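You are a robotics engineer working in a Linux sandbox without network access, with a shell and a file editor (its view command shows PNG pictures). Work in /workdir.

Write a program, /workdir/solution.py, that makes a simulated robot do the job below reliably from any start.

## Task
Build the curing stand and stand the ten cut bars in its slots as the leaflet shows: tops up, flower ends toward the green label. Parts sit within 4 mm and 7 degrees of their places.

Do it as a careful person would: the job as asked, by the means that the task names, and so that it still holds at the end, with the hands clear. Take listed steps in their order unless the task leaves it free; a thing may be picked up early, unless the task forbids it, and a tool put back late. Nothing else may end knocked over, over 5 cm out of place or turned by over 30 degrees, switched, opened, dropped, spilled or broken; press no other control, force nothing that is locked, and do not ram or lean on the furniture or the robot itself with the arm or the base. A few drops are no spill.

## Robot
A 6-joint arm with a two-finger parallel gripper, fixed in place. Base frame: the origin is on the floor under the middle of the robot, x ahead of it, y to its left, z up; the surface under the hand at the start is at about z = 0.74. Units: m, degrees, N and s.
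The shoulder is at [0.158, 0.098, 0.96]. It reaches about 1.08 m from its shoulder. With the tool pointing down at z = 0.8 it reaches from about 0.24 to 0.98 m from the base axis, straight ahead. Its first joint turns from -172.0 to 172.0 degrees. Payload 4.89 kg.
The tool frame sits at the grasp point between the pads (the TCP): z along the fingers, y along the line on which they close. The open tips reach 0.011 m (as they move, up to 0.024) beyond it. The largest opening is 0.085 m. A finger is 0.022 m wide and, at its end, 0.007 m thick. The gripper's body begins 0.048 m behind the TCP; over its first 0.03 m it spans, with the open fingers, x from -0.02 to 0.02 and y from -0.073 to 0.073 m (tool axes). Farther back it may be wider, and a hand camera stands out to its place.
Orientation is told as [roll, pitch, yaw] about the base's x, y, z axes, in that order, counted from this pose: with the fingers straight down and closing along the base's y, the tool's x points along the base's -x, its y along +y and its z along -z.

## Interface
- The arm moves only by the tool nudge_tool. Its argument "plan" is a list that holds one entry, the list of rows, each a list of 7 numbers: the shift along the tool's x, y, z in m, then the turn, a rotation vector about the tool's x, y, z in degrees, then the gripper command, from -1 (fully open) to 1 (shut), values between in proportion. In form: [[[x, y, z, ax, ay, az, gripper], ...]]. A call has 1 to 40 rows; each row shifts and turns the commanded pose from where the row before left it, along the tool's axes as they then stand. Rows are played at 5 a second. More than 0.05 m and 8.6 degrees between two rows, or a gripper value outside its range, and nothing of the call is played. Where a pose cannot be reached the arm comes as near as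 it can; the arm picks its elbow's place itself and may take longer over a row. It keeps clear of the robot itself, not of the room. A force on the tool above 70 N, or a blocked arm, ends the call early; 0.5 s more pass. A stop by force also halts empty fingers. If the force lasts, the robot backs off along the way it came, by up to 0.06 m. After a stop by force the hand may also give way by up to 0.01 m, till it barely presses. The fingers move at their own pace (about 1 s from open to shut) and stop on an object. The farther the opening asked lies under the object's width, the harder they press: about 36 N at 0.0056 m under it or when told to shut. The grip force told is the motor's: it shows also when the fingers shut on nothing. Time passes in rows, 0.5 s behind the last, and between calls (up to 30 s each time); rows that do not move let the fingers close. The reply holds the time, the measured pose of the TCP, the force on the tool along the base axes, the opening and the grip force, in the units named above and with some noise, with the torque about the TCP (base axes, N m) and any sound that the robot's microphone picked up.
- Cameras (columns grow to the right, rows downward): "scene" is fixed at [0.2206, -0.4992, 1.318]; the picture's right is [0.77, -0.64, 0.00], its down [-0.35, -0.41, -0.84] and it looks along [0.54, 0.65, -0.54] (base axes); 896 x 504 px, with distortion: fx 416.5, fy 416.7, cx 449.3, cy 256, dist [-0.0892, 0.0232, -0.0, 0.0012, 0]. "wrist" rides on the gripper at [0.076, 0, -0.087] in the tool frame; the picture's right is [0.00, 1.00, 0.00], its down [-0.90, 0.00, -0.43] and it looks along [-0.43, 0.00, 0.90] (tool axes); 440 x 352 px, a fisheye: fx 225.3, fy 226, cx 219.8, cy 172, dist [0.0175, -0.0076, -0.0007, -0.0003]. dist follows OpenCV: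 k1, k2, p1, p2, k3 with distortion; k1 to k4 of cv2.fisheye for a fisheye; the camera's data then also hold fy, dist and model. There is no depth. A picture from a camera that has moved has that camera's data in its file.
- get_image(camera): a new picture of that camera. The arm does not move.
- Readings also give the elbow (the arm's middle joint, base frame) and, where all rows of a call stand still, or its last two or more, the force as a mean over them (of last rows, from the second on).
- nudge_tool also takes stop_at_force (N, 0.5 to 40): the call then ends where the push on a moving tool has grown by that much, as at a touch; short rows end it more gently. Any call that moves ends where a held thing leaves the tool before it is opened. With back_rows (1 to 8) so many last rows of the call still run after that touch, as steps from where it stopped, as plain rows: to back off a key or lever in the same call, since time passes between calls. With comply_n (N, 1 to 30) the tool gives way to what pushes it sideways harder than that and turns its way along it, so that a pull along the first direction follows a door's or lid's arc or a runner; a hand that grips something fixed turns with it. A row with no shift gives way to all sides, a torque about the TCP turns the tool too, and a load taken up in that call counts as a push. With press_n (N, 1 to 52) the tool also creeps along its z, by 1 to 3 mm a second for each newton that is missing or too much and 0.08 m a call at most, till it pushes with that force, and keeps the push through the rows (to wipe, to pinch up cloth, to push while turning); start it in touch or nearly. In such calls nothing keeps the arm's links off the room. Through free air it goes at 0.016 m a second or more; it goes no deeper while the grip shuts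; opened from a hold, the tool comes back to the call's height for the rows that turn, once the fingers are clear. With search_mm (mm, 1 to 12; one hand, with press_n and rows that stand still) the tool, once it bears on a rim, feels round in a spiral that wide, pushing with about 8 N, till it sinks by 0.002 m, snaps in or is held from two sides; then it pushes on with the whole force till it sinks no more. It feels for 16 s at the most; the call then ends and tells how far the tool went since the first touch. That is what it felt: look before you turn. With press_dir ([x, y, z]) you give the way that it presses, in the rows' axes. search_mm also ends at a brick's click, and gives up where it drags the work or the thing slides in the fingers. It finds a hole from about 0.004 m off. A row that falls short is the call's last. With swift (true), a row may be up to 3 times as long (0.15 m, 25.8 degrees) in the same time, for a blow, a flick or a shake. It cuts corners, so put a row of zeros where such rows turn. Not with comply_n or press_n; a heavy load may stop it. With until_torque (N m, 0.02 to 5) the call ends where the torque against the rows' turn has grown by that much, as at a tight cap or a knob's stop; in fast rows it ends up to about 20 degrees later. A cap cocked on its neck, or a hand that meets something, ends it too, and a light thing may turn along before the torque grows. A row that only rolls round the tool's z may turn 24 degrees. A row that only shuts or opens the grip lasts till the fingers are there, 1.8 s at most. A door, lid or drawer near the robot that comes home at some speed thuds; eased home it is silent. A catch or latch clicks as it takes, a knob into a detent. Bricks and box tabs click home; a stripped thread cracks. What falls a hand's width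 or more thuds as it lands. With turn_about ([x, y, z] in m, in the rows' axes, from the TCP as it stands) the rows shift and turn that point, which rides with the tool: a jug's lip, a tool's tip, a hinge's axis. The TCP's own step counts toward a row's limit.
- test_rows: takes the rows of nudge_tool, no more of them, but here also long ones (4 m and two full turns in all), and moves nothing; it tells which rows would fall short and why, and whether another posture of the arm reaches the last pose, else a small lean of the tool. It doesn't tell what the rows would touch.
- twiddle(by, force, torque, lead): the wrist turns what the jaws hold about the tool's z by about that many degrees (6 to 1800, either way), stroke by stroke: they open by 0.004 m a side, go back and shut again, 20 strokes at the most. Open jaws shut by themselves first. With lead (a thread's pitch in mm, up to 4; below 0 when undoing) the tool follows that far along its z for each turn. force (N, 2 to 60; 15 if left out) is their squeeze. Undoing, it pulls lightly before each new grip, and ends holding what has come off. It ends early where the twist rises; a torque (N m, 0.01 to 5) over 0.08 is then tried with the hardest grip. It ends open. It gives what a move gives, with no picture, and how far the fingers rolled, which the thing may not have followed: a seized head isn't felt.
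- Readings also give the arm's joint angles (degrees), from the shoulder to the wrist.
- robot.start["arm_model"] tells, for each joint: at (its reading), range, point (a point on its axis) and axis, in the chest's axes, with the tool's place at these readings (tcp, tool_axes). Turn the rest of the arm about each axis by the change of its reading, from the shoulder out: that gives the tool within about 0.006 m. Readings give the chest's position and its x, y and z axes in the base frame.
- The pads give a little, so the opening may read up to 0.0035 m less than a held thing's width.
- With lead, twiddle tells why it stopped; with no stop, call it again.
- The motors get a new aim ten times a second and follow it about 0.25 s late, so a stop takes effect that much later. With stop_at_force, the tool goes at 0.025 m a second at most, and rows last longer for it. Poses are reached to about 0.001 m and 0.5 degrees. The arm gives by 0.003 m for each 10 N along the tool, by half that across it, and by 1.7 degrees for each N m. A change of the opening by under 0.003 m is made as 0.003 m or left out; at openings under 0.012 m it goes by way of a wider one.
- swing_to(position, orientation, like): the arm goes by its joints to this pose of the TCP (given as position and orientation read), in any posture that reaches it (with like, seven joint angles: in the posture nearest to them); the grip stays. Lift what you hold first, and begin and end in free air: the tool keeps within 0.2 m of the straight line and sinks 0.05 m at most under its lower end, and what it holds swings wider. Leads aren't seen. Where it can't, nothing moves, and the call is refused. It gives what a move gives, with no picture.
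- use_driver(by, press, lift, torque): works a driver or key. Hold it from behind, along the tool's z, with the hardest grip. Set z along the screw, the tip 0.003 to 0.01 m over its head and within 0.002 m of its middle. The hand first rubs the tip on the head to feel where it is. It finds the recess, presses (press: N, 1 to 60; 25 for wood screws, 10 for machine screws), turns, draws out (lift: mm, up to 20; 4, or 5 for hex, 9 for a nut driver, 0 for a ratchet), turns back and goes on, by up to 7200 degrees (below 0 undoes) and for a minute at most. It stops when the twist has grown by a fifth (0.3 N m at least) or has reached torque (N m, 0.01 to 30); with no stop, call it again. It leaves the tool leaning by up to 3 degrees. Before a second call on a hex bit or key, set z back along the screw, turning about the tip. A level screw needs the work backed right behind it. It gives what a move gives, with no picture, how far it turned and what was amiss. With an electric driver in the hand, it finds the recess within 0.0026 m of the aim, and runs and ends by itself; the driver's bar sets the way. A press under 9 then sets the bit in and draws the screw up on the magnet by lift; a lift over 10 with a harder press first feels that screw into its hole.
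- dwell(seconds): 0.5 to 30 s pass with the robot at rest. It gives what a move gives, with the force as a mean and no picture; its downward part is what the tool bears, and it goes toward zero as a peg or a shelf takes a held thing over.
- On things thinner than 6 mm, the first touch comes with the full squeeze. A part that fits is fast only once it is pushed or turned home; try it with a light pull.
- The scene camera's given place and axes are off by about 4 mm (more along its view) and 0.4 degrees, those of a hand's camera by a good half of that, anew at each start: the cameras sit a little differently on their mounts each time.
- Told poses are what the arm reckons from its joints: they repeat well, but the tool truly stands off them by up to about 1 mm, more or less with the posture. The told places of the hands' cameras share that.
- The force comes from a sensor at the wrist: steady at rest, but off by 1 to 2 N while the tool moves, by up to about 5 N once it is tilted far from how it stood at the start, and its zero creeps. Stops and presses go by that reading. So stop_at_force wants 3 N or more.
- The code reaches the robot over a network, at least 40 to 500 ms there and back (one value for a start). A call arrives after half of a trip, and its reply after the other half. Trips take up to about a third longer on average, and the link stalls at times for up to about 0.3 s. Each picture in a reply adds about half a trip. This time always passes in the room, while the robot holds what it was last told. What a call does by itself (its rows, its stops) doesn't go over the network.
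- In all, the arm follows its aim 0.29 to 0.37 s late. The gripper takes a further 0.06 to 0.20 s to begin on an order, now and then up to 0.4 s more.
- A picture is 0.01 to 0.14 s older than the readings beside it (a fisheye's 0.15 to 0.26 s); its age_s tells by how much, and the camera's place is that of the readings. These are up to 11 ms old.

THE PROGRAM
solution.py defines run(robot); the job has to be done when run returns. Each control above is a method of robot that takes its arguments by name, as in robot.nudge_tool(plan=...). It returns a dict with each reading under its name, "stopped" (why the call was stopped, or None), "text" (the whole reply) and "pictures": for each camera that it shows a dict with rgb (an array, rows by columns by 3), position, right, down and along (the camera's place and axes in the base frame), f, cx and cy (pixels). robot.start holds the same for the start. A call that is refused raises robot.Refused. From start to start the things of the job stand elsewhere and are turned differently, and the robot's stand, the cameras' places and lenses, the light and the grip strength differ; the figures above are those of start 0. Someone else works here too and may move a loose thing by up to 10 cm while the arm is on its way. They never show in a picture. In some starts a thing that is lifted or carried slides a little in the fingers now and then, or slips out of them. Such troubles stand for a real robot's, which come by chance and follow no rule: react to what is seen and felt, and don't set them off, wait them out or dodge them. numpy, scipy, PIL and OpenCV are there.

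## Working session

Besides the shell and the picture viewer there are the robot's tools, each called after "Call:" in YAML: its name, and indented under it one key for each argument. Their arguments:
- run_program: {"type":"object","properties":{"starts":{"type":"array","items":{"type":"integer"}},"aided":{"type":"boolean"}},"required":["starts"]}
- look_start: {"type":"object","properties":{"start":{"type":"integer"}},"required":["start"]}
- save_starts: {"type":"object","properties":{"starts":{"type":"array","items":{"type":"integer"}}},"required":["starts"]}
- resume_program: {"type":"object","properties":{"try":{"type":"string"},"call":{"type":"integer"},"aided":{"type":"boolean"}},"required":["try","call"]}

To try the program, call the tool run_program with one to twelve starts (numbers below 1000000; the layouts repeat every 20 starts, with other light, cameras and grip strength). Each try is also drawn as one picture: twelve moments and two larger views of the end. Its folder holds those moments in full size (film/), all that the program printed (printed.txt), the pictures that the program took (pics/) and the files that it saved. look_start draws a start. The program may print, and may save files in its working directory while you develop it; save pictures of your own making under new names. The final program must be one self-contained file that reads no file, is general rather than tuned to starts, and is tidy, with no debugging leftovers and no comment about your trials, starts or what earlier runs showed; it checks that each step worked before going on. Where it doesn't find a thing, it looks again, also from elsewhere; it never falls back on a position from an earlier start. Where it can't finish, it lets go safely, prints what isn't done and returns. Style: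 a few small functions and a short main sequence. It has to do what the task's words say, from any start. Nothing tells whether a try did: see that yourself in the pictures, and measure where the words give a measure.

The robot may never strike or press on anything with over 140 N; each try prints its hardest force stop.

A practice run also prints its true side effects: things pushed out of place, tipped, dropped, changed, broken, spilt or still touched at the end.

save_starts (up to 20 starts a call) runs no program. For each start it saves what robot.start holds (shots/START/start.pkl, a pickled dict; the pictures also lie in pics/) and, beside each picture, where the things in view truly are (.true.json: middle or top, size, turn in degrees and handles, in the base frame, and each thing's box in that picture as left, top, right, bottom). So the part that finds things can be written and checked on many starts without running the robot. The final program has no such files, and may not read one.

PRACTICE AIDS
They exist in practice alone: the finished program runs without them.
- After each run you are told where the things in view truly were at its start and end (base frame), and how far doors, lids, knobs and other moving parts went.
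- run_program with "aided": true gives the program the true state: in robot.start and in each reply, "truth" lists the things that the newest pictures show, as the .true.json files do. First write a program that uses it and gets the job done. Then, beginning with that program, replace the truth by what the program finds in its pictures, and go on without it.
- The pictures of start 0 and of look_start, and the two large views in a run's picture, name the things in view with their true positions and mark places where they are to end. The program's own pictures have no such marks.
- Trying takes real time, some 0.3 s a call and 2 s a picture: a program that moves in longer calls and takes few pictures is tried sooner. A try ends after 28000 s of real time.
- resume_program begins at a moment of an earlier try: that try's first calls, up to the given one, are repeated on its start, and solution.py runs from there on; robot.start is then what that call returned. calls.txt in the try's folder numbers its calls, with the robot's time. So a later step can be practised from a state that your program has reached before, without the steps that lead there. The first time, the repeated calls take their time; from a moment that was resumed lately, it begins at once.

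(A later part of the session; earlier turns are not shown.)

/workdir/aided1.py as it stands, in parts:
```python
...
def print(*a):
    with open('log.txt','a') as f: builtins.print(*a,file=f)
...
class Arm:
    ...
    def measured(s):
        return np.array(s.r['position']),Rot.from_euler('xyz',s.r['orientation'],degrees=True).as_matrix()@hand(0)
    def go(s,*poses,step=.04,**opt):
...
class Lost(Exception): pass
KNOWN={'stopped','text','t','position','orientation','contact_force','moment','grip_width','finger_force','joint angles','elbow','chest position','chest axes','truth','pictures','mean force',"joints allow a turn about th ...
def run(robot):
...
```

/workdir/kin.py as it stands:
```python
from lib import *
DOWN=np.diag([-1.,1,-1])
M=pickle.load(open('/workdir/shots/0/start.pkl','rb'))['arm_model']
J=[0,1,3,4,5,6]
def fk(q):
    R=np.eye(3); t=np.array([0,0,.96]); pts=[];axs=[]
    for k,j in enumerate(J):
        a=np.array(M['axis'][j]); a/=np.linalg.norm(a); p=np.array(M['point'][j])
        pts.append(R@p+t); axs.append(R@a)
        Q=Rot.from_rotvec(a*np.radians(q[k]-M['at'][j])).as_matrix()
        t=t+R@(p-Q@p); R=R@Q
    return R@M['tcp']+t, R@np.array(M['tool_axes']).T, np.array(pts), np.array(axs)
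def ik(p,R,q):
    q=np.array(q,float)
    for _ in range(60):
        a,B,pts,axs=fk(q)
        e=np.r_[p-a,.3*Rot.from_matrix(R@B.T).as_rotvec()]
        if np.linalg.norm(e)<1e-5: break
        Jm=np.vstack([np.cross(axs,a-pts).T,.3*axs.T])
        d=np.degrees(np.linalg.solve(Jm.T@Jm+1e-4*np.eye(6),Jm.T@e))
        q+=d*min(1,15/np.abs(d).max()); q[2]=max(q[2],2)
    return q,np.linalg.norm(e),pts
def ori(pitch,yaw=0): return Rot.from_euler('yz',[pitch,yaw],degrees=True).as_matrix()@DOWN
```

Call:
run_program:
  starts: [0,1,2,3,4,5,6,7,9,10,11,13]
  aided: true

```text
start 0: the program ran to its end; ended at 561 s after 243 calls; force stops 0; side effects: none; picture: runs/005_start0/film.png
truly, at the start (base frame, m): curing stand base middle [0.815, -0.024, 0.756], turned -101.0 degrees; upper deck middle [0.628, -0.041, 0.753], turned -85.0 degrees; cut soap bar middle [0.689, 0.379, 0.788], turned -88.0 degrees; cut soap bar middle [0.691, 0.329, 0.788], turned -88.0 degrees; cut soap bar middle [0.693, 0.279, 0.788], turned -88.0 degrees; cut soap bar middle [0.694, 0.229, 0.788], turned -88.0 degrees; cut soap bar middle [0.696, 0.179, 0.788], turned -88.0 degrees; stand post middle [0.799, 0.323, 0.815], turned -88.0 degrees; stand post middle [0.802, 0.243, 0.815], turned -88.0 degrees; cut soap bar middle [0.687, -0.245, 0.788], turned -90.0 degrees; cut soap bar middle [0.687, -0.295, 0.788], turned -90.0 degrees; cut soap bar middle [0.687, -0.345, 0.788], turned -90.0 degrees; cut soap bar middle [0.687, -0.395, 0.788], turned -90.0 degrees; cut soap bar middle [0.687, -0.445, 0.788], turned -90.0 degrees; stand post middle [0.795, -0.305, 0.815], turned -90.0 degrees; stand post middle [0.795, -0.385, 0.815], turned -90.0 degrees
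truly, at the end (base frame, m): curing stand base middle [0.815, -0.024, 0.756], turned -101.0 degrees; upper deck middle [0.815, -0.023, 0.871], turned -101.0 degrees; cut soap bar middle [0.799, -0.111, 0.908], turned -101.0 degrees; cut soap bar middle [0.805, -0.067, 0.908], turned -101.0 degrees; cut soap bar middle [0.815, -0.024, 0.908], turned -101.0 degrees; cut soap bar middle [0.824, 0.021, 0.908], turned -101.0 degrees; cut soap bar middle [0.831, 0.066, 0.908], turned -101.0 degrees; stand post middle [0.881, 0.094, 0.808], turned -89.0 degrees; stand post middle [0.799, 0.11, 0.808], turned -89.0 degrees; cut soap bar middle [0.832, 0.065, 0.796], turned -101.0 degrees; cut soap bar middle [0.824, 0.02, 0.796], turned -101.0 degrees; cut soap bar middle [0.815, -0.024, 0.796], turned -101.0 degrees; cut soap bar middle [0.807, -0.067, 0.796], turned -101.0 degrees; cut soap bar middle [0.798, -0.113, 0.796], turned -101.0 degrees; stand post middle [0.832, -0.157, 0.808], turned -90.0 degrees; stand post middle [0.749, -0.141, 0.808], turned -90.0 degrees

start 1: the program ran to its end; ended at 542 s after 244 calls; force stops 0; side effects: none; picture: runs/005_start1/film.png
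truly, at the start (base frame, m): curing stand base middle [0.684, -0.043, 0.756], turned -91.0 degrees; upper deck middle [0.536, -0.037, 0.753], turned -91.0 degrees; cut soap bar middle [0.591, 0.375, 0.788], turned -97.0 degrees; cut soap bar middle [0.585, 0.326, 0.788], turned -97.0 degrees; cut soap bar middle [0.579, 0.276, 0.788], turned -97.0 degrees; cut soap bar middle [0.573, 0.226, 0.788], turned -97.0 degrees; cut soap bar middle [0.567, 0.177, 0.788], turned -97.0 degrees; stand post middle [0.692, 0.303, 0.815], turned -97.0 degrees; stand post middle [0.682, 0.223, 0.815], turned -97.0 degrees; cut soap bar middle [0.604, -0.242, 0.788], turned -96.0 degrees; cut soap bar middle [0.598, -0.291, 0.788], turned -96.0 degrees; cut soap bar middle [0.593, -0.341, 0.788], turned -96.0 degrees; cut soap bar middle [0.587, -0.391, 0.788], turned -96.0 degrees; cut soap bar middle [0.581, -0.44, 0.788], turned -96.0 degrees; stand post middle [0.705, -0.313, 0.815], turned -96.0 degrees; stand post middle [0.696, -0.393, 0.815], turned -96.0 degrees
truly, at the end (base frame, m): curing stand base middle [0.684, -0.043, 0.756], turned -91.0 degrees; upper deck middle [0.685, -0.043, 0.871], turned -91.0 degrees; cut soap bar middle [0.684, -0.134, 0.908], turned -91.0 degrees; cut soap bar middle [0.685, -0.088, 0.908], turned -91.0 degrees; cut soap bar middle [0.685, -0.043, 0.908], turned -91.0 degrees; cut soap bar middle [0.562, 0.226, 0.787], turned 84.0 degrees; cut soap bar middle [0.687, 0.047, 0.908], turned -91.0 degrees; stand post middle [0.728, 0.085, 0.808], turned -102.0 degrees; stand post middle [0.644, 0.086, 0.808], turned -101.0 degrees; cut soap bar middle [0.685, 0.047, 0.796], turned -91.0 degrees; cut soap bar middle [0.685, 0.002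, 0.796], turned -91.0 degrees; cut soap bar middle [0.683, -0.043, 0.796], turned -91.0 degrees; cut soap bar middle [0.683, -0.088, 0.796], turned -91.0 degrees; cut soap bar middle [0.683, -0.132, 0.796], turned -91.0 degrees; stand post middle [0.724, -0.172, 0.808], turned -98.0 degrees; stand post middle [0.64, -0.17, 0.808], turned -102.0 degrees

start 2: the program ran to its end; ended at 637 s after 243 calls; force stops 0; side effects: none; picture: runs/005_start2/film.png
truly, at the start (base frame, m): curing stand base middle [0.669, 0.067, 0.756], turned -91.0 degrees; upper deck middle [0.519, 0.058, 0.753], turned -85.0 degrees; cut soap bar middle [0.616, 0.474, 0.788], turned -89.0 degrees; cut soap bar middle [0.616, 0.424, 0.788], turned -89.0 degrees; cut soap bar middle [0.617, 0.374, 0.788], turned -89.0 degrees; cut soap bar middle [0.617, 0.324, 0.788], turned -89.0 degrees; cut soap bar middle [0.618, 0.274, 0.788], turned -89.0 degrees; stand post middle [0.725, 0.415, 0.815], turned -89.0 degrees; stand post middle [0.725, 0.335, 0.815], turned -89.0 degrees; cut soap bar middle [0.589, -0.139, 0.788], turned -90.0 degrees; cut soap bar middle [0.589, -0.189, 0.788], turned -90.0 degrees; cut soap bar middle [0.59, -0.239, 0.788], turned -90.0 degrees; cut soap bar middle [0.59, -0.289, 0.788], turned -90.0 degrees; cut soap bar middle [0.59, -0.339, 0.788], turned -90.0 degrees; stand post middle [0.698, -0.199, 0.815], turned -90.0 degrees; stand post middle [0.698, -0.279, 0.815], turned -90.0 degrees
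truly, at the end (base frame, m): curing stand base middle [0.67, 0.067, 0.756], turned -91.0 degrees; upper deck middle [0.67, 0.068, 0.871], turned -91.0 degrees; cut soap bar middle [0.669, -0.022, 0.908], turned -91.0 degrees; cut soap bar middle [0.67, 0.023, 0.908], turned -91.0 degrees; cut soap bar middle [0.671, 0.068, 0.908], turned -91.0 degrees; cut soap bar middle [0.672, 0.113, 0.908], turned -91.0 degrees; cut soap bar middle [0.671, 0.158, 0.908], turned -91.0 degrees; stand post middle [0.714, 0.195, 0.808], turned -90.0 degrees; stand post middle [0.63, 0.196, 0.808], turned -88.0 degrees; cut soap bar middle [0.671, 0.157, 0.796], turned -91.0 degrees; cut soap bar middle [0.67, 0.112, 0.796], turned -91.0 degrees; cut soap bar middle [0.671, 0.067, 0.796], turned -91.0 degrees; cut soap bar middle [0.669, 0.022, 0.796], turned -91.0 degrees; cut soap bar middle [0.669, -0.023, 0.796], turned -91.0 degrees; stand post middle [0.71, -0.061, 0.808], turned -90.0 degrees; stand post middle [0.626, -0.06, 0.808], turned -86.0 degrees

start 3: the program ran to its end; ended at 596 s after 243 calls; force stops 0; side effects: none; picture: runs/005_start3/film.png
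truly, at the start (base frame, m): curing stand base middle [0.653, 0.023, 0.756], turned -96.0 degrees; upper deck middle [0.485, 0.009, 0.753], turned -89.0 degrees; cut soap bar middle [0.529, 0.421, 0.788], turned -85.0 degrees; cut soap bar middle [0.533, 0.372, 0.788], turned -85.0 degrees; cut soap bar middle [0.537, 0.322, 0.788], turned -85.0 degrees; cut soap bar middle [0.542, 0.272, 0.788], turned -85.0 degrees; cut soap bar middle [0.546, 0.222, 0.788], turned -85.0 degrees; stand post middle [0.642, 0.371, 0.815], turned -85.0 degrees; stand post middle [0.649, 0.291, 0.815], turned -85.0 degrees; cut soap bar middle [0.556, -0.191, 0.788], turned -99.0 degrees; cut soap bar middle [0.548, -0.241, 0.788], turned -99.0 degrees; cut soap bar middle [0.541, -0.29, 0.788], turned -99.0 degrees; cut soap bar middle [0.533, -0.34, 0.788], turned -99.0 degrees; cut soap bar middle [0.525, -0.389, 0.788], turned -99.0 degrees; stand post middle [0.654, -0.268, 0.815], turned -99.0 degrees; stand post middle [0.641, -0.347, 0.815], turned -99.0 degrees
truly, at the end (base frame, m): curing stand base middle [0.654, 0.023, 0.756], turned -96.0 degrees; upper deck middle [0.655, 0.023, 0.871], turned -96.0 degrees; cut soap bar middle [0.644, -0.067, 0.908], turned -96.0 degrees; cut soap bar middle [0.649, -0.022, 0.908], turned -96.0 degrees; cut soap bar middle [0.654, 0.022, 0.908], turned -96.0 degrees; cut soap bar middle [0.659, 0.068, 0.908], turned -96.0 degrees; cut soap bar middle [0.664, 0.113, 0.908], turned -96.0 degrees; stand post middle [0.709, 0.146, 0.808], turned -85.0 degrees; stand post middle [0.625, 0.155, 0.808], turned -85.0 degrees; cut soap bar middle [0.663, 0.113, 0.796], turned -96.0 degrees; cut soap bar middle [0.657, 0.068, 0.796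], turned -96.0 degrees; cut soap bar middle [0.653, 0.023, 0.796], turned -96.0 degrees; cut soap bar middle [0.649, -0.021, 0.796], turned -96.0 degrees; cut soap bar middle [0.644, -0.066, 0.796], turned -96.0 degrees; stand post middle [0.682, -0.109, 0.808], turned -99.0 degrees; stand post middle [0.599, -0.1, 0.808], turned -99.0 degrees

start 4: the program ran to its end; ended at 622 s after 244 calls; force stops 0; side effects: none; picture: runs/005_start4/film.png
truly, at the start (base frame, m): curing stand base middle [0.79, 0.112, 0.756], turned -94.0 degrees; upper deck middle [0.628, 0.109, 0.753], turned -90.0 degrees; cut soap bar middle [0.674, 0.524, 0.788], turned -77.0 degrees; cut soap bar middle [0.685, 0.475, 0.788], turned -77.0 degrees; cut soap bar middle [0.696, 0.426, 0.788], turned -77.0 degrees; cut soap bar middle [0.708, 0.378, 0.788], turned -77.0 degrees; cut soap bar middle [0.719, 0.329, 0.788], turned -77.0 degrees; stand post middle [0.793, 0.489, 0.815], turned -77.0 degrees; stand post middle [0.811, 0.411, 0.815], turned -77.0 degrees; cut soap bar middle [0.709, -0.097, 0.788], turned -92.0 degrees; cut soap bar middle [0.707, -0.147, 0.788], turned -92.0 degrees; cut soap bar middle [0.705, -0.197, 0.788], turned -92.0 degrees; cut soap bar middle [0.703, -0.246, 0.788], turned -92.0 degrees; cut soap bar middle [0.701, -0.296, 0.788], turned -92.0 degrees; stand post middle [0.814, -0.161, 0.815], turned -92.0 degrees; stand post middle [0.811, -0.241, 0.815], turned -92.0 degrees
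truly, at the end (base frame, m): curing stand base middle [0.79, 0.112, 0.756], turned -94.0 degrees; upper deck middle [0.791, 0.112, 0.871], turned -94.0 degrees; cut soap bar middle [0.786, 0.022, 0.908], turned -94.0 degrees; cut soap bar middle [0.789, 0.067, 0.908], turned -94.0 degrees; cut soap bar middle [0.791, 0.112, 0.908], turned -94.0 degrees; cut soap bar middle [0.794, 0.157, 0.908], turned -94.0 degrees; cut soap bar middle [0.797, 0.202, 0.908], turned -94.0 degrees; stand post middle [0.753, 0.451, 0.766], turned -94.0 degrees; stand post middle [0.757, 0.243, 0.808], turned -81.0 degrees; cut soap bar middle [0.797, 0.201, 0.796], turned -93.0 degrees; cut soap bar middle [0.794, 0.156, 0.796], turned -94.0 degrees; cut soap bar middle [0.79, 0.112, 0.796], turned -94.0 degrees; cut soap bar middle [0.787, 0.067, 0.796], turned -94.0 degrees; cut soap bar middle [0.784, 0.023, 0.796], turned -94.0 degrees; stand post middle [0.739, -0.013, 0.808], turned -92.0 degrees; curing stand leaflet middle [1.057, 0.136, 0.873], turned -79.0 degrees

start 5: the program ran to its end; ended at 563 s after 228 calls; force stops 0; side effects: none; picture: runs/005_start5/film.png
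truly, at the start (base frame, m): curing stand base middle [0.633, 0.048, 0.756], turned -94.0 degrees; upper deck middle [0.489, 0.054, 0.753], turned -90.0 degrees; cut soap bar middle [0.509, 0.464, 0.788], turned -78.0 degrees; cut soap bar middle [0.52, 0.415, 0.788], turned -78.0 degrees; cut soap bar middle [0.53, 0.366, 0.788], turned -78.0 degrees; cut soap bar middle [0.54, 0.317, 0.788], turned -78.0 degrees; cut soap bar middle [0.55, 0.268, 0.788], turned -78.0 degrees; stand post middle [0.627, 0.427, 0.815], turned -78.0 degrees; stand post middle [0.644, 0.349, 0.815], turned -78.0 degrees; cut soap bar middle [0.536, -0.15, 0.788], turned -87.0 degrees; cut soap bar middle [0.538, -0.2, 0.788], turned -87.0 degrees; cut soap bar middle [0.541, -0.25, 0.788], turned -87.0 degrees; cut soap bar middle [0.543, -0.3, 0.788], turned -87.0 degrees; cut soap bar middle [0.545, -0.35, 0.788], turned -87.0 degrees; stand post middle [0.647, -0.205, 0.815], turned -87.0 degrees; stand post middle [0.651, -0.285, 0.815], turned -87.0 degrees
truly, at the end (base frame, m): curing stand base middle [0.634, 0.048, 0.756], turned -94.0 degrees; upper deck middle [0.636, 0.049, 0.871], turned -94.0 degrees; cut soap bar middle [0.509, 0.466, 0.788], turned -77.0 degrees; cut soap bar middle [0.634, 0.005, 0.909], turned -94.0 degrees; cut soap bar middle [0.637, 0.05, 0.908], turned -94.0 degrees; cut soap bar middle [0.641, 0.095, 0.908], turned -94.0 degrees; cut soap bar middle [0.644, 0.14, 0.907], turned -94.0 degrees; stand post middle [0.688, 0.24, 0.76], turned 12.0 degrees; stand post middle [0.602, 0.179, 0.808], turned -79.0 degrees; cut soap bar middle [0.512, -0.171, 0.787], turned 92.0 degrees; cut soap bar middle [0.638, 0.093, 0.796], turned -94.0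 degrees; cut soap bar middle [0.634, 0.048, 0.796], turned -94.0 degrees; cut soap bar middle [0.631, 0.004, 0.796], turned -94.0 degrees; cut soap bar middle [0.628, -0.041, 0.796], turned -94.0 degrees; stand post middle [0.668, -0.082, 0.808], turned -86.0 degrees; stand post middle [0.584, -0.076, 0.808], turned -86.0 degrees

start 6: the program ran to its end; ended at 606 s after 239 calls; force stops 0; side effects: none; picture: runs/005_start6/film.png
truly, at the start (base frame, m): curing stand base middle [0.662, 0.123, 0.756], turned -84.0 degrees; upper deck middle [0.506, 0.119, 0.753], turned -89.0 degrees; cut soap bar middle [0.573, 0.528, 0.788], turned -96.0 degrees; cut soap bar middle [0.568, 0.478, 0.788], turned -96.0 degrees; cut soap bar middle [0.563, 0.428, 0.788], turned -96.0 degrees; cut soap bar middle [0.558, 0.379, 0.788], turned -96.0 degrees; cut soap bar middle [0.553, 0.329, 0.788], turned -96.0 degrees; stand post middle [0.675, 0.457, 0.815], turned -96.0 degrees; stand post middle [0.667, 0.378, 0.815], turned -96.0 degrees; cut soap bar middle [0.579, -0.097, 0.788], turned -105.0 degrees; cut soap bar middle [0.566, -0.146, 0.788], turned -105.0 degrees; cut soap bar middle [0.553, -0.194, 0.788], turned -105.0 degrees; cut soap bar middle [0.541, -0.242, 0.788], turned -105.0 degrees; cut soap bar middle [0.528, -0.291, 0.788], turned -105.0 degrees; stand post middle [0.668, -0.183, 0.815], turned -105.0 degrees; stand post middle [0.648, -0.26, 0.815], turned -105.0 degrees
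truly, at the end (base frame, m): curing stand base middle [0.662, 0.123, 0.756], turned -84.0 degrees; upper deck middle [0.662, 0.122, 0.871], turned -84.0 degrees; cut soap bar middle [0.673, 0.033, 0.908], turned -84.0 degrees; cut soap bar middle [0.668, 0.077, 0.908], turned -84.0 degrees; cut soap bar middle [0.548, 0.494, 0.761], turned 67.0 degrees; cut soap bar middle [0.658, 0.166, 0.908], turned -84.0 degrees; cut soap bar middle [0.654, 0.211, 0.908], turned -84.0 degrees; stand post middle [0.69, 0.254, 0.808], turned -96.0 degrees; stand post middle [0.607, 0.246, 0.808], turned -96.0 degrees; cut soap bar middle [0.573, -0.096, 0.788], turned -102.0 degrees; cut soap bar middle [0.659, 0.167, 0.796], turned -84.0 degrees; cut soap bar middle [0.663, 0.123, 0.796], turned -84.0 degrees; cut soap bar middle [0.668, 0.077, 0.796], turned -84.0 degrees; stand post middle [0.634, -0.009, 0.808], turned -105.0 degrees; curing stand leaflet middle [0.898, 0.116, 0.873], turned -96.0 degrees; bar board middle [0.596, 0.425, 0.752], turned -96.0 degrees

start 7: the program ran to its end; ended at 641 s after 243 calls; force stops 0; side effects: none; picture: runs/005_start7/film.png
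truly, at the start (base frame, m): curing stand base middle [0.678, -0.045, 0.756], turned -91.0 degrees; upper deck middle [0.524, -0.039, 0.753], turned -90.0 degrees; cut soap bar middle [0.601, 0.378, 0.788], turned -101.0 degrees; cut soap bar middle [0.591, 0.329, 0.788], turned -101.0 degrees; cut soap bar middle [0.582, 0.28, 0.788], turned -101.0 degrees; cut soap bar middle [0.572, 0.231, 0.788], turned -101.0 degrees; cut soap bar middle [0.563, 0.182, 0.788], turned -101.0 degrees; stand post middle [0.696, 0.299, 0.815], turned -101.0 degrees; stand post middle [0.68, 0.22, 0.815], turned -101.0 degrees; cut soap bar middle [0.627, -0.246, 0.788], turned -96.0 degrees; cut soap bar middle [0.623, -0.296, 0.788], turned -96.0 degrees; cut soap bar middle [0.618, -0.346, 0.788], turned -96.0 degrees; cut soap bar middle [0.613, -0.396, 0.788], turned -96.0 degrees; cut soap bar middle [0.608, -0.445, 0.788], turned -96.0 degrees; stand post middle [0.729, -0.316, 0.815], turned -96.0 degrees; stand post middle [0.722, -0.396, 0.815], turned -96.0 degrees
truly, at the end (base frame, m): curing stand base middle [0.679, -0.046, 0.756], turned -91.0 degrees; upper deck middle [0.679, -0.045, 0.871], turned -91.0 degrees; cut soap bar middle [0.679, -0.135, 0.908], turned -91.0 degrees; cut soap bar middle [0.678, -0.09, 0.908], turned -91.0 degrees; cut soap bar middle [0.679, -0.045, 0.908], turned -91.0 degrees; cut soap bar middle [0.679, 0.0, 0.908], turned -91.0 degrees; cut soap bar middle [0.681, 0.045, 0.908], turned -91.0 degrees; stand post middle [0.723, 0.082, 0.808], turned -102.0 degrees; stand post middle [0.639, 0.083, 0.808], turned -102.0 degrees; cut soap bar middle [0.679, 0.045, 0.796], turned -91.0 degrees; cut soap bar middle [0.679, 0.0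, 0.796], turned -91.0 degrees; cut soap bar middle [0.677, -0.045, 0.796], turned -91.0 degrees; cut soap bar middle [0.678, -0.091, 0.796], turned -91.0 degrees; cut soap bar middle [0.678, -0.135, 0.796], turned -91.0 degrees; stand post middle [0.718, -0.174, 0.808], turned -96.0 degrees; stand post middle [0.634, -0.173, 0.808], turned -96.0 degrees

start 9: the program ran to its end; ended at 604 s after 243 calls; force stops 0; side effects: none; picture: runs/005_start9/film.png
truly, at the start (base frame, m): curing stand base middle [0.757, -0.001, 0.756], turned -94.0 degrees; upper deck middle [0.583, 0.02, 0.753], turned -84.0 degrees; cut soap bar middle [0.658, 0.429, 0.788], turned -86.0 degrees; cut soap bar middle [0.662, 0.379, 0.788], turned -86.0 degrees; cut soap bar middle [0.666, 0.329, 0.788], turned -86.0 degrees; cut soap bar middle [0.669, 0.279, 0.788], turned -86.0 degrees; cut soap bar middle [0.673, 0.229, 0.788], turned -86.0 degrees; stand post middle [0.77, 0.377, 0.815], turned -86.0 degrees; stand post middle [0.776, 0.297, 0.815], turned -86.0 degrees; cut soap bar middle [0.637, -0.195, 0.788], turned -90.0 degrees; cut soap bar middle [0.637, -0.245, 0.788], turned -90.0 degrees; cut soap bar middle [0.637, -0.295, 0.788], turned -90.0 degrees; cut soap bar middle [0.637, -0.345, 0.788], turned -90.0 degrees; cut soap bar middle [0.637, -0.395, 0.788], turned -90.0 degrees; stand post middle [0.745, -0.255, 0.815], turned -90.0 degrees; stand post middle [0.745, -0.335, 0.815], turned -90.0 degrees
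truly, at the end (base frame, m): curing stand base middle [0.757, -0.001, 0.756], turned -94.0 degrees; upper deck middle [0.757, -0.001, 0.871], turned -94.0 degrees; cut soap bar middle [0.752, -0.091, 0.908], turned -94.0 degrees; cut soap bar middle [0.755, -0.046, 0.908], turned -94.0 degrees; cut soap bar middle [0.757, -0.001, 0.908], turned -94.0 degrees; cut soap bar middle [0.761, 0.044, 0.908], turned -94.0 degrees; cut soap bar middle [0.764, 0.089, 0.908], turned -94.0 degrees; stand post middle [0.807, 0.124, 0.808], turned -85.0 degrees; stand post middle [0.723, 0.129, 0.808], turned -85.0 degrees; cut soap bar middle [0.764, 0.088, 0.796], turned -94.0 degrees; cut soap bar middle [0.761, 0.044, 0.796], turned -94.0 degrees; cut soap bar middle [0.757, -0.001, 0.796], turned -94.0 degrees; cut soap bar middle [0.754, -0.046, 0.796], turned -94.0 degrees; cut soap bar middle [0.751, -0.091, 0.796], turned -94.0 degrees; stand post middle [0.707, -0.126, 0.808], turned -89.0 degrees; curing stand leaflet middle [1.039, -0.009, 0.873], turned -79.0 degrees

start 10: the program ran to its end; ended at 530 s after 243 calls; force stops 0; side effects: none; picture: runs/005_start10/film.png
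truly, at the start (base frame, m): curing stand base middle [0.636, -0.027, 0.756], turned -91.0 degrees; upper deck middle [0.499, -0.024, 0.753], turned -89.0 degrees; cut soap bar middle [0.557, 0.368, 0.788], turned -88.0 degrees; cut soap bar middle [0.558, 0.318, 0.788], turned -88.0 degrees; cut soap bar middle [0.56, 0.268, 0.788], turned -88.0 degrees; cut soap bar middle [0.562, 0.218, 0.788], turned -88.0 degrees; cut soap bar middle [0.563, 0.168, 0.788], turned -88.0 degrees; stand post middle [0.667, 0.311, 0.815], turned -88.0 degrees; stand post middle [0.669, 0.231, 0.815], turned -88.0 degrees; cut soap bar middle [0.566, -0.238, 0.788], turned -95.0 degrees; cut soap bar middle [0.561, -0.287, 0.788], turned -95.0 degrees; cut soap bar middle [0.557, -0.337, 0.788], turned -95.0 degrees; cut soap bar middle [0.552, -0.387, 0.788], turned -95.0 degrees; cut soap bar middle [0.548, -0.437, 0.788], turned -95.0 degrees; stand post middle [0.668, -0.307, 0.815], turned -95.0 degrees; stand post middle [0.661, -0.387, 0.815], turned -95.0 degrees
truly, at the end (base frame, m): curing stand base middle [0.636, -0.027, 0.756], turned -91.0 degrees; upper deck middle [0.62, -0.036, 0.871], turned -90.0 degrees; cut soap bar middle [0.609, -0.13, 0.899], turned -90.0 degrees; cut soap bar middle [0.609, -0.085, 0.903], turned -90.0 degrees; cut soap bar middle [0.55, 0.269, 0.787], turned 93.0 degrees; cut soap bar middle [0.609, 0.005, 0.91], turned -90.0 degrees; cut soap bar middle [0.609, 0.051, 0.914], turned -90.0 degrees; stand post middle [0.589, 0.098, 0.808], turned -82.0 degrees; cut soap bar middle [0.637, 0.063, 0.796], turned -91.0 degrees; cut soap bar middle [0.637, 0.018, 0.796], turned -91.0 degrees; cut soap bar middle [0.636, -0.027, 0.796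], turned -91.0 degrees; cut soap bar middle [0.636, -0.072, 0.796], turned -91.0 degrees; cut soap bar middle [0.634, -0.116, 0.796], turned -90.0 degrees; stand post middle [0.669, -0.16, 0.808], turned -99.0 degrees; stand post middle [0.565, -0.115, 0.748], turned 0.0 degrees; curing stand leaflet middle [0.872, -0.033, 0.873], turned -77.0 degrees

start 11: the program ran to its end; ended at 630 s after 245 calls; force stops 0; side effects: none; picture: runs/005_start11/film.png
truly, at the start (base frame, m): curing stand base middle [0.83, -0.077, 0.756], turned -93.0 degrees; upper deck middle [0.671, -0.08, 0.753], turned -82.0 degrees; cut soap bar middle [0.757, 0.316, 0.788], turned -92.0 degrees; cut soap bar middle [0.755, 0.266, 0.788], turned -92.0 degrees; cut soap bar middle [0.753, 0.217, 0.788], turned -92.0 degrees; cut soap bar middle [0.752, 0.167, 0.788], turned -92.0 degrees; cut soap bar middle [0.75, 0.117, 0.788], turned -92.0 degrees; stand post middle [0.863, 0.252, 0.815], turned -92.0 degrees; stand post middle [0.86, 0.172, 0.815], turned -92.0 degrees; cut soap bar middle [0.754, -0.29, 0.788], turned -87.0 degrees; cut soap bar middle [0.756, -0.339, 0.788], turned -87.0 degrees; cut soap bar middle [0.759, -0.389, 0.788], turned -87.0 degrees; cut soap bar middle [0.761, -0.439, 0.788], turned -87.0 degrees; cut soap bar middle [0.763, -0.489, 0.788], turned -87.0 degrees; stand post middle [0.865, -0.345, 0.815], turned -87.0 degrees; stand post middle [0.869, -0.424, 0.815], turned -87.0 degrees
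truly, at the end (base frame, m): curing stand base middle [0.831, -0.077, 0.756], turned -93.0 degrees; upper deck middle [0.81, -0.088, 0.871], turned -92.0 degrees; cut soap bar middle [0.796, -0.182, 0.898], turned -92.0 degrees; cut soap bar middle [0.797, -0.137, 0.902], turned -92.0 degrees; cut soap bar middle [0.799, -0.092, 0.906], turned -92.0 degrees; cut soap bar middle [0.8, -0.047, 0.91], turned -92.0 degrees; cut soap bar middle [0.802, -0.002, 0.914], turned -91.0 degrees; stand post middle [0.786, 0.048, 0.808], turned -83.0 degrees; cut soap bar middle [0.834, 0.013, 0.796], turned -93.0 degrees; cut soap bar middle [0.833, -0.032, 0.796], turned -93.0 degrees; cut soap bar middle [0.83, -0.076, 0.796], turned -93.0 degrees; cut soap bar middle [0.827, -0.121, 0.796], turned -93.0 degrees; cut soap bar middle [0.826, -0.166, 0.796], turned -93.0 degrees; stand post middle [0.858, -0.212, 0.808], turned -82.0 degrees; stand post middle [0.869, -0.227, 0.748], turned 88.0 degrees; bar board middle [0.787, 0.215, 0.752], turned -92.0 degrees

start 13: the program ran to its end; ended at 526 s after 236 calls; force stops 0; side effects: none; picture: runs/005_start13/film.png
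truly, at the start (base frame, m): curing stand base middle [0.705, 0.015, 0.756], turned -90.0 degrees; upper deck middle [0.542, 0.016, 0.753], turned -86.0 degrees; cut soap bar middle [0.579, 0.416, 0.788], turned -65.0 degrees; cut soap bar middle [0.601, 0.37, 0.788], turned -65.0 degrees; cut soap bar middle [0.622, 0.325, 0.788], turned -65.0 degrees; cut soap bar middle [0.643, 0.28, 0.788], turned -65.0 degrees; cut soap bar middle [0.664, 0.234, 0.788], turned -65.0 degrees; stand post middle [0.703, 0.407, 0.815], turned -65.0 degrees; stand post middle [0.737, 0.335, 0.815], turned -65.0 degrees; cut soap bar middle [0.63, -0.196, 0.788], turned -103.0 degrees; cut soap bar middle [0.619, -0.245, 0.788], turned -103.0 degrees; cut soap bar middle [0.608, -0.294, 0.788], turned -103.0 degrees; cut soap bar middle [0.597, -0.343, 0.788], turned -103.0 degrees; cut soap bar middle [0.586, -0.391, 0.788], turned -103.0 degrees; stand post middle [0.722, -0.278, 0.815], turned -103.0 degrees; stand post middle [0.704, -0.357, 0.815], turned -103.0 degrees
truly, at the end (base frame, m): curing stand base middle [0.705, 0.015, 0.756], turned -90.0 degrees; upper deck middle [0.705, 0.015, 0.871], turned -90.0 degrees; cut soap bar middle [0.705, -0.075, 0.908], turned -90.0 degrees; cut soap bar middle [0.706, -0.031, 0.908], turned -90.0 degrees; cut soap bar middle [0.619, 0.325, 0.788], turned -63.0 degrees; cut soap bar middle [0.704, 0.059, 0.908], turned -90.0 degrees; cut soap bar middle [0.706, 0.105, 0.908], turned -90.0 degrees; stand post middle [0.747, 0.142, 0.808], turned -60.0 degrees; stand post middle [0.663, 0.142, 0.808], turned -65.0 degrees; cut soap bar middle [0.705, 0.104, 0.796], turned -90.0 degrees; cut soap bar middle [0.705, 0.059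, 0.796], turned -90.0 degrees; cut soap bar middle [0.705, 0.014, 0.796], turned -90.0 degrees; cut soap bar middle [0.706, -0.031, 0.796], turned -90.0 degrees; cut soap bar middle [0.704, -0.075, 0.796], turned -90.0 degrees; stand post middle [0.663, -0.113, 0.808], turned -101.0 degrees; curing stand leaflet middle [0.982, 0.042, 0.873], turned -88.0 degrees
```

```bash
cd /workdir; for d in $(ls -d runs/* | tail -12); do echo $d; grep -B1 -e STOP -e MOVED -e SHORT -e extra $d/log.txt | grep -v '^--'| cut -c1-190;  grep '^lost' $d/log.txt | cut -c1-170; done
```

```text
runs/005_start0
press    t=236.0 p=[0.882, 0.0935, 0.85] w=0.0156 ff=35.7 F=[-2.1, 1.1, 23.3] j6=8.2 | [0.882, 0.094, 0.808] -89.0 1 inhand=[ 0.5  0.5 42. ]
   SHORT [0.8798 0.0937 0.9247] [0.88065189 0.0936343  0.93      ] [-2.8, 50.5, 0.0, 48.8, 99.2, 90.1, 8.3]
press    t=259.7 p=[0.7996, 0.1096, 0.8496] w=0.0156 ff=35.6 F=[-2.1, 0.8, 23.6] j6=9.1 | [0.799, 0.11, 0.808] -89.0 1 inhand=[ 1.   0.3 41.6]
   SHORT [0.7968 0.1099 0.9252] [0.79819521 0.10966226 0.93      ] [-1.8, 38.2, 0.0, 70.7, 108.7, 90.1, 9.2]
press    t=284.7 p=[0.8327, -0.158, 0.8498] w=0.0156 ff=35.7 F=[-2.1, 1.2, 23.5] j6=-10.4 | [0.832, -0.158, 0.808] -90.0 0 inhand=[ 1.1 -0.1 41.8]
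   SHORT [ 0.831  -0.157   0.9243] [ 0.83180479 -0.15766226  0.93      ] [-21.2, 44.2, 0.0, 60.2, 104.3, 90.2, -10.3]
press    t=334.7 p=[0.8157, -0.0235, 0.8885] w=0.0632 ff=35.7 F=[-1.3, 1.2, 21.7] j6=-1.0 | [0.815, -0.023, 0.871] -101.0 0 inhand=[ 1.   0.4 17.5]
   SHORT [ 0.8153 -0.0227  0.9822] [ 0.81575 -0.02345  0.9885 ] [-11.9, 37.6, 0.0, 63.0, 100.3, 90.0, -1.0]
runs/005_start1
grip2    t=489.4 p=[0.5628, 0.2269, 0.8134] w=0.025 ff=19.4 F=[-2.0, 0.8, -0.4] j6=-162.8 | [0.563, 0.227, 0.787] 83.0 0 inhand=[ 0.2 -0.1 26.4]
   STOP 490.8 stopped in row 4: the held thing left the tool; the commanded pose is now the measured one
lost     t=493.3 p=[0.5628, 0.2267, 0.9609] w=0.0 ff=15.1 F=[-1.1, 1.3, -0.9] j6=-162.8 | [0.562, 0.226, 0.787] 84.0 0 inhand=[ -0.7   0.5 173.9]
runs/005_start10
pull     t=287.5 p=[0.6607, -0.3859, 0.8641] w=0.016 ff=21.4 F=[0.3, 0.0, -0.4] j6=-42.2 | [0.661, -0.385, 0.821] -95.0 0 inhand=[-0.4  0.7 43.1]
   extra {'heard': 'thud'}
   STOP 290.6 stopped in row 13: the held thing left the tool; the commanded pose is now the measured one
grip2    t=435.3 p=[0.5519, 0.2673, 0.8141] w=0.0249 ff=21.8 F=[0.2, -0.5, 1.0] j6=-166.9 | [0.552, 0.267, 0.787] 92.0 0 inhand=[-0.1  0.3 27.1]
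   STOP 436.8 stopped in row 5: the held thing left the tool; the commanded pose is now the measured one
lost     t=293.2 p=[0.5922, -0.1536, 0.9792] w=0.0 ff=17.2 F=[0.0, -0.1, 0.1] j6=-29.2 | [0.676, -0.156, 0.808] -97.0 0 inhand=[-83.5  -0.9 171.3]
lost     t=439.4 p=[0.5513, 0.267, 0.9732] w=0.0 ff=16.7 F=[0.6, -0.4, -0.3] j6=-166.9 | [0.551, 0.267, 0.787] 95.0 0 inhand=[ -1.6   0.3 186.2]
runs/005_start11
press    t=259.8 p=[0.8791, 0.0488, 0.8465] w=0.016 ff=32.7 F=[-1.8, 1.6, 21.1] j6=-2.9 | [0.879, 0.049, 0.808] -92.0 0 inhand=[ 0.5  0.2 38.5]
   SHORT [0.8785 0.0486 0.9242] [0.87864144 0.04862647 0.93      ] [-6.0, 49.7, 0.0, 50.3, 99.7, 90.0, -2.9]
press    t=315.2 p=[0.8676, -0.2073, 0.8499] w=0.016 ff=33.0 F=[-1.8, 2.1, 22.6] j6=-20.5 | [0.866, -0.207, 0.808] -86.0 0 inhand=[ 1.9  0.2 41.9]
   SHORT [ 0.8652 -0.2062  0.9226] [ 0.86624344 -0.20702269  0.93      ] [-23.6, 51.7, 0.0, 46.8, 98.3, 90.1, -20.9]
== post (array([ 0.869, -0.424,  0.815]), -1, -1)
   extra {'out of reach, approached as far as the arm can': 'row 6 (row 6: joint 3 at its end (1 is at the shoulder); short by 0.011 m and 0.0 degrees)'}
   SHORT [ 0.867  -0.3768  0.9589] [ 0.869 -0.424  0.92 ] [-33.6, 72.1, 0.0, 1.6, 73.7, 90.1, -30.9]
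pre      t=322.8 p=[0.867, -0.3768, 0.9589] w=0.0403 ff=0.0 F=[0.1, 0.6, 0.1] j6=-30.9 | [0.869, -0.424, 0.815] -87.0 0 inhand=[ -4.3 -46.8 144. ]
   extra {'out of reach, approached as far as the arm can': 'row 2 (row 2: joint 3 at its end (1 is at the shoulder); short by 0.034 m and 0.0 degrees)'}
   SHORT [ 0.8662 -0.3997  0.9344] [ 0.869 -0.424  0.91 ] [-35.0, 71.6, 0.0, 6.4, 78.7, 89.7, -31.7]
pull     t=332.2 p=[0.8688, -0.4232, 0.8644] w=0.016 ff=32.9 F=[-0.1, -0.3, -0.4] j6=-33.2 | [0.869, -0.423, 0.822] -87.0 0 inhand=[ 0.   0.3 42.4]
   extra {'out of reach, approached as far as the arm can': 'row 1 (row 1: joint 3 at its end (1 is at the shoulder); short by 0.009 m and 0.0 degrees)'}
   SHORT [ 0.8672 -0.4234  0.8813] [ 0.78235856 -0.20262647  0.875     ] [-36.1, 76.4, 0.0, 4.4, 81.2, 89.9, -33.2]
press    t=387.1 p=[0.8318, -0.0775, 0.8886] w=0.0632 ff=32.7 F=[-2.3, 1.4, 22.9] j6=-12.7 | [0.831, -0.077, 0.871] -93.0 0 inhand=[ 0.9  0.5 17.6]
   SHORT [ 0.832  -0.077   0.9823] [ 0.83165 -0.07745  0.98865] [-15.6, 40.6, 0.0, 57.9, 98.4, 90.1, -12.6]
runs/005_start13
press    t=333.4 p=[0.7058, 0.0154, 0.8878] w=0.0633 ff=19.3 F=[-1.8, 0.6, 21.0] j6=-10.7 | [0.706, 0.015, 0.871] -90.0 0 inhand=[-0.1 -0.4 16.8]
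   SHORT [0.7053 0.0157 0.9828] [0.7057 0.0154 0.9878] [-10.6, 22.3, 0.0, 86.7, 108.9, 90.0, -10.2]
grip1    t=433.3 p=[0.6077, 0.3188, 0.8194] w=0.0248 ff=19.1 F=[0.6, 0.8, -1.3] j6=-7.8 | [0.622, 0.325, 0.788] -64.0 90 inhand=[11.2 -0.6 33.2]
   STOP 434.7 stopped in row 4: the held thing left the tool; the commanded pose is now the measured one
lost     t=437.3 p=[0.6078, 0.318, 0.9297] w=0.0 ff=15.4 F=[0.6, 1.7, -1.6] j6=-7.9 | [0.619, 0.325, 0.788] -63.0 90 inhand=[ 90.9   1.6 109.5]
runs/005_start2
runs/005_start3
runs/005_start4
pull     t=240.2 p=[0.7933, 0.4884, 0.8658] w=0.0158 ff=23.5 F=[0.9, 0.4, -0.6] j6=28.9 | [0.793, 0.489, 0.822] -77.0 0 inhand=[ 0.3  0.6 43.8]
   extra {'out of reach, approached as far as the arm can': 'row 5 (row 5: joint 3 at its end (1 is at the shoulder); short by 0.011 m and 0.0 degrees)'}
   SHORT [0.7909 0.4875 0.9991] [0.84082652 0.23675843 0.875     ] [24.9, 68.4, 0.0, 3.1, 71.8, 90.0, 28.9]
press    t=380.5 p=[0.7913, 0.112, 0.8882] w=0.0634 ff=23.8 F=[-2.1, 1.7, 22.4] j6=2.4 | [0.792, 0.112, 0.871] -94.0 1 inhand=[-0.6  0.1 17.2]
   SHORT [0.7902 0.1107 0.9822] [0.7911  0.11185 0.98825] [-1.8, 35.1, 0.0, 67.2, 102.1, 90.0, 2.2]
runs/005_start5
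lift1    t=192.5 p=[0.52, -0.1504, 0.9295] w=0.0248 ff=26.6 F=[0.8, 0.9, -2.1] j6=-46.4 | [0.536, -0.15, 0.898] -87.0 90 inhand=[10.9 -0.5 33.6]
   extra {'heard': 'thud'}
   STOP 198.2 stopped in row 24: the held thing left the tool; the commanded pose is now the measured one
grip1    t=368.9 p=[0.4942, 0.4612, 0.8195] w=0.0248 ff=26.5 F=[0.8, 0.9, 0.4] j6=22.3 | [0.509, 0.465, 0.788] -78.0 90 inhand=[11.4  0.6 33.1]
   extra {'heard': 'thud'}
   STOP 370.5 stopped in row 4: the held thing left the tool; the commanded pose is now the measured one
lost     t=200.9 p=[0.4943, -0.1523, 0.8572] w=0.0 ff=20.1 F=[1.0, 1.0, -0.4] j6=129.1 | [0.512, -0.171, 0.787] 92.0 0 inhand=[-38.   19.8  61.3]
lost     t=373.2 p=[0.4939, 0.4608, 0.9294] w=0.0 ff=21.3 F=[0.8, 1.4, -0.6] j6=22.3 | [0.509, 0.466, 0.788] -77.0 90 inhand=[ 88.6   1.9 111.4]
runs/005_start6
over     t=40.0 p=[0.6708, 0.0338, 0.9113] w=0.025 ff=27.8 F=[1.0, 0.2, -1.2] j6=-15.3 | [0.671, 0.033, 0.885] -84.0 1 inhand=[-0.1 -0.7 26.3]
   STOP 42.5 stopped in row 4: the held thing left the tool; the commanded pose is now the measured one
grip1    t=204.2 p=[0.5642, -0.0932, 0.8202] w=0.025 ff=27.8 F=[0.1, -0.3, -1.0] j6=-11.2 | [0.579, -0.098, 0.788] -105.0 90 inhand=[11.8 -0.8 33.8]
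   STOP 205.7 stopped in row 4: the held thing left the tool; the commanded pose is now the measured one
grip2    t=495.7 p=[0.5527, 0.4292, 0.8135] w=0.025 ff=27.6 F=[1.4, 0.2, -0.3] j6=-144.4 | [0.553, 0.429, 0.787] 84.0 0 inhand=[ 0.3 -0.  26.5]
   extra {'heard': 'thud'}
   STOP 498.4 stopped in row 9: the held thing left the tool; the commanded pose is now the measured one
lost     t=45.5 p=[0.6712, 0.0335, 0.8638] w=0.0 ff=21.4 F=[1.1, 0.3, 1.4] j6=-15.3 | [0.674, 0.033, 0.803] -86.0 11 inhand=[-2.6 -0.6 60.8]
lost     t=208.8 p=[0.5639, -0.0932, 0.9299] w=0.0 ff=20.9 F=[0.2, -0.8, -1.7] j6=-11.2 | [0.573, -0.096, 0.788] -102.0 90 inhand=[ 93.6  -1.  107.1]
lost     t=501.3 p=[0.5696, 0.3853, 1.0407] w=0.0 ff=22.5 F=[0.8, -0.1, -0.9] j6=-126.7 | [0.558, 0.379, 0.788] -96.0 90 inhand=[ -6.8  11.  252.7]
runs/005_start7
runs/005_start9
press    t=253.3 p=[0.8082, 0.1235, 0.851] w=0.0156 ff=31.8 F=[-1.6, 0.6, 24.1] j6=3.2 | [0.808, 0.124, 0.808] -85.0 2 inhand=[ 0.6  0.5 43. ]
   SHORT [0.8074 0.1237 0.924 ] [0.80782652 0.12375843 0.93      ] [-0.8, 39.9, 0.0, 68.0, 107.8, 89.9, 3.2]
press    t=362.2 p=[0.7576, -0.0009, 0.888] w=0.0632 ff=31.5 F=[-2.0, 0.4, 22.8] j6=-7.3 | [0.757, -0.001, 0.871] -94.0 0 inhand=[ 0.7 -0.1 17. ]
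   SHORT [ 7.570e-01 -8.000e-04  9.824e-01] [ 7.575e-01 -8.500e-04  9.880e-01] [-11.2, 29.2, 0.0, 76.6, 105.6, 90.0, -7.3]
```

```bash
cd /workdir
python3 - <<'EOF'
from kin import *
import glob
np.set_printoptions(precision=1,suppress=True,linewidth=200)
seen={}
for d in sorted(glob.glob('runs/005*')):
    T=pickle.load(open(d+'/trace.pkl','rb')); out=[]
    for a,b in zip(T,T[1:]):
        for t in b['truth']:
            if t['name'] not in ('cut soap bar','stand post','upper deck','curing stand base'): seen[(d[-2:],t['name'])]=t
        pa,pb=np.array(a['position']),np.array(b['position'])
        Ra,Rb=[Rot.from_euler('xyz',x['orientation'],degrees=True).as_matrix()@DOWN for x in (a,b)]
        if a['finger_force']>10 and b['finger_force']>10 and b['grip_width']>.01:
            n='post' if b['grip_width']<.02 else 'soap' if b['grip_width']<.04 else 'deck'
            ta,tb=[min([t for t in x['truth'] if n in t['name']],key=lambda t:np.linalg.norm(t['centre']-p-R[:,2]*.03)) for x,p,R in((a,pa,Ra),(b,pb,Rb))]
            dd=(Rb.T@(tb['centre']-pb)-Ra.T@(ta['centre']-pa))*1000
            if np.linalg.norm(dd)>2: out.append(f"slide {n} t={b['t']} {dd} tilt {tb['tilt']}")
        for n in ('base','deck'):
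            x=[[t for t in r['truth'] if n in t['name']] for r in (a,b)]
            if x[0] and x[1] and np.linalg.norm(np.subtract(x[0][0]['centre'],x[1][0]['centre']))>.004 and b['grip_width']<.06: out.append(f"moved {n} t={b['t']} {x[0][0]['centre']} {x[1][0]['centre']}")
    print(d,max(x['finger_force'] for x in T),out)
for k,v in seen.items(): print(k,v)
EOF
grep -h -A4 LOST runs/005_start10/log.txt | head -5 | cut -c1-200
```

```text
runs/005_start0 36.7 []
runs/005_start1 20.5 ['slide post t=233.0 [  0.1   0.1 -20.4] tilt 0', 'slide post t=255.7 [  0.9   0.9 -17.5] tilt 0', 'slide post t=280.1 [ -0.1  -0.  -20.3] tilt 0', 'slide post t=304.2 [ -0.4   0.1 -19.5] tilt 0']
runs/005_start10 22.3 ['slide post t=228.5 [ -0.2   0.3 -16.7] tilt 0', 'slide post t=251.3 [  1.4  -0.1 -15.2] tilt 0', 'slide post t=275.0 [  0.   -0.9 -17. ] tilt 0', 'moved deck t=364.5 [0.635, -0.027, 0.871] [0.626, -0.03, 0.871]', 'slide soap t=381.6 [-1.2 -0.4  1.6] tilt 3', 'slide soap t=404.3 [ 0.9 -0.3  4.1] tilt 2', 'moved deck t=407.6 [0.627, -0.03, 0.871] [0.62, -0.033, 0.872]', 'slide soap t=424.6 [1.  0.1 2.7] tilt 1']
runs/005_start11 33.6 ['slide soap t=20.8 [-1.2 -1.9  0.1] tilt 0', 'slide soap t=115.7 [-1.1 -1.9 -0.2] tilt 0', 'slide post t=261.2 [ 0.9  0.1 -5.4] tilt 0', 'slide post t=288.6 [ 0.2  0.  -6.4] tilt 1', 'slide post t=316.6 [ 1.2 -0.5 -2.1] tilt 0', 'slide post t=359.3 [ 0.8  0.4 -3.7] tilt 1', 'slide soap t=411.2 [-2.   0.  -0.7] tilt 1', 'moved deck t=440.5 [0.831, -0.077, 0.871] [0.819, -0.08, 0.872]', 'slide soap t=459.2 [-2.4 -0.5  0.3] tilt 0', 'moved deck t=489.2 [0.818, -0.08, 0.872] [0.813, -0.082, 0.872]', 'slide soap t=507.9 [-2.1 -0.1 -0.4] tilt 0', 'slide soap t=554.8 [-2.8 -1.9  0.8] tilt 0', 'slide soap t=601.4 [-1.8 -1.2 -0.1] tilt 1']
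runs/005_start13 20.5 ['slide post t=236.3 [ -0.2  -0.5 -20.8] tilt 0', 'slide post t=260.6 [  0.3   0.  -18.8] tilt 0', 'slide post t=285.5 [  0.7  -0.7 -20.9] tilt 0', 'slide post t=309.9 [  0.4   0.2 -19.3] tilt 0']
runs/005_start2 26.6 ['slide post t=268.7 [ 0.6  0.2 -5.1] tilt 0', 'slide post t=296.8 [ 0.6 -0.3 -4.7] tilt 1', 'slide post t=326.5 [ 0.9 -0.3 -7.2] tilt 0', 'slide post t=355.5 [ 0.4  0.7 -4.9] tilt 0']
runs/005_start3 38.3 ['slide post t=304.9 [ 0.4 -0.7 -2.1] tilt 0', 'slide post t=331.5 [ 0.1  0.  -2.7] tilt 0']
runs/005_start4 24.5 ['slide post t=299.5 [  2.   -0.3 -18.1] tilt 0', 'slide post t=326.9 [  2.3   0.1 -16.6] tilt 0', 'slide post t=353.8 [  0.2   0.1 -16.1] tilt 0']
runs/005_start5 27.9 ['slide soap t=18.0 [-1.7  0.9  2. ] tilt 4', 'slide deck t=354.6 [ 0.4 -0.3 -3.9] tilt 1', 'slide soap t=534.7 [ 0.7 -2.  -0.1] tilt 1']
runs/005_start6 28.5 ['slide soap t=19.0 [5.4 1.1 4.9] tilt 1', 'slide post t=241.9 [ 0.8  0.2 -2. ] tilt 0', 'slide post t=269.7 [-0.2 -0.2 -2.6] tilt 0', 'slide post t=299.0 [ 0.7 -0.8 -8.9] tilt 0', 'slide post t=328.4 [-0.2 -0.6 -7.8] tilt 0']
runs/005_start7 21.5 ['slide post t=269.6 [  0.9  -0.  -10.2] tilt 0', 'slide post t=297.9 [  0.8  -0.2 -12.6] tilt 0', 'slide post t=327.7 [  1.6   0.3 -12.7] tilt 0', 'slide post t=357.0 [ -0.5   0.4 -10.9] tilt 0']
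runs/005_start9 32.5 []
('13', 'bar board') {'name': 'bar board', 'centre': [0.652, 0.339, 0.752], 'size': [0.26, 0.22, 0.025], 'yaw': -65.0, 'tilt': 0, 'foot_top_z': [0.74, 0.765]}
('13', 'curing stand leaflet') {'name': 'curing stand leaflet', 'centre': [0.982, 0.042, 0.873], 'size': [0.42, 0.193, 0.265], 'yaw': -88.0, 'tilt': 0, 'foot_top_z': [0.74, 1.005]}
('t6', 'bar board') {'name': 'bar board', 'centre': [0.596, 0.425, 0.752], 'size': [0.26, 0.22, 0.025], 'yaw': -96.0, 'tilt': 0, 'foot_top_z': [0.74, 0.765]}
('t6', 'curing stand leaflet') {'name': 'curing stand leaflet', 'centre': [0.898, 0.116, 0.873], 'size': [0.42, 0.193, 0.265], 'yaw': -96.0, 'tilt': 0, 'foot_top_z': [0.74, 1.005]}
LOST t: 290.6; position: [0.5919, -0.153, 0.9799]; orientation: [-0.1, 0.0, -0.8]; contact_force: [-0.1, -0.3, 0.3]; moment: [0.07, -0.02, 0.01]; grip_width: 0.0; finger_force: 18.1; joint angles: [-3
    {'name': 'stand post', 'centre': [0.68, 0.1, 0.808], 'size': [0.016, 0.016, 0.128], 'yaw': -81.0, 'tilt': 0, 'foot_top_z': [0.744, 0.872]}
    {'name': 'stand post', 'centre': [0.596, 0.102, 0.808], 'size': [0.016, 0.016, 0.128], 'yaw': -88.0, 'tilt': 0, 'foot_top_z': [0.744, 0.872]}
    {'name': 'stand post', 'centre': [0.676, -0.156, 0.808], 'size': [0.016, 0.016, 0.128], 'yaw': -97.0, 'tilt': 0, 'foot_top_z': [0.744, 0.872]}
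    {'name': 'stand post', 'centre': [0.565, -0.115, 0.748], 'size': [0.016, 0.016, 0.128], 'yaw': 0.0, 'tilt': 90, 'foot_top_z': [0.737, 0.759]}
```

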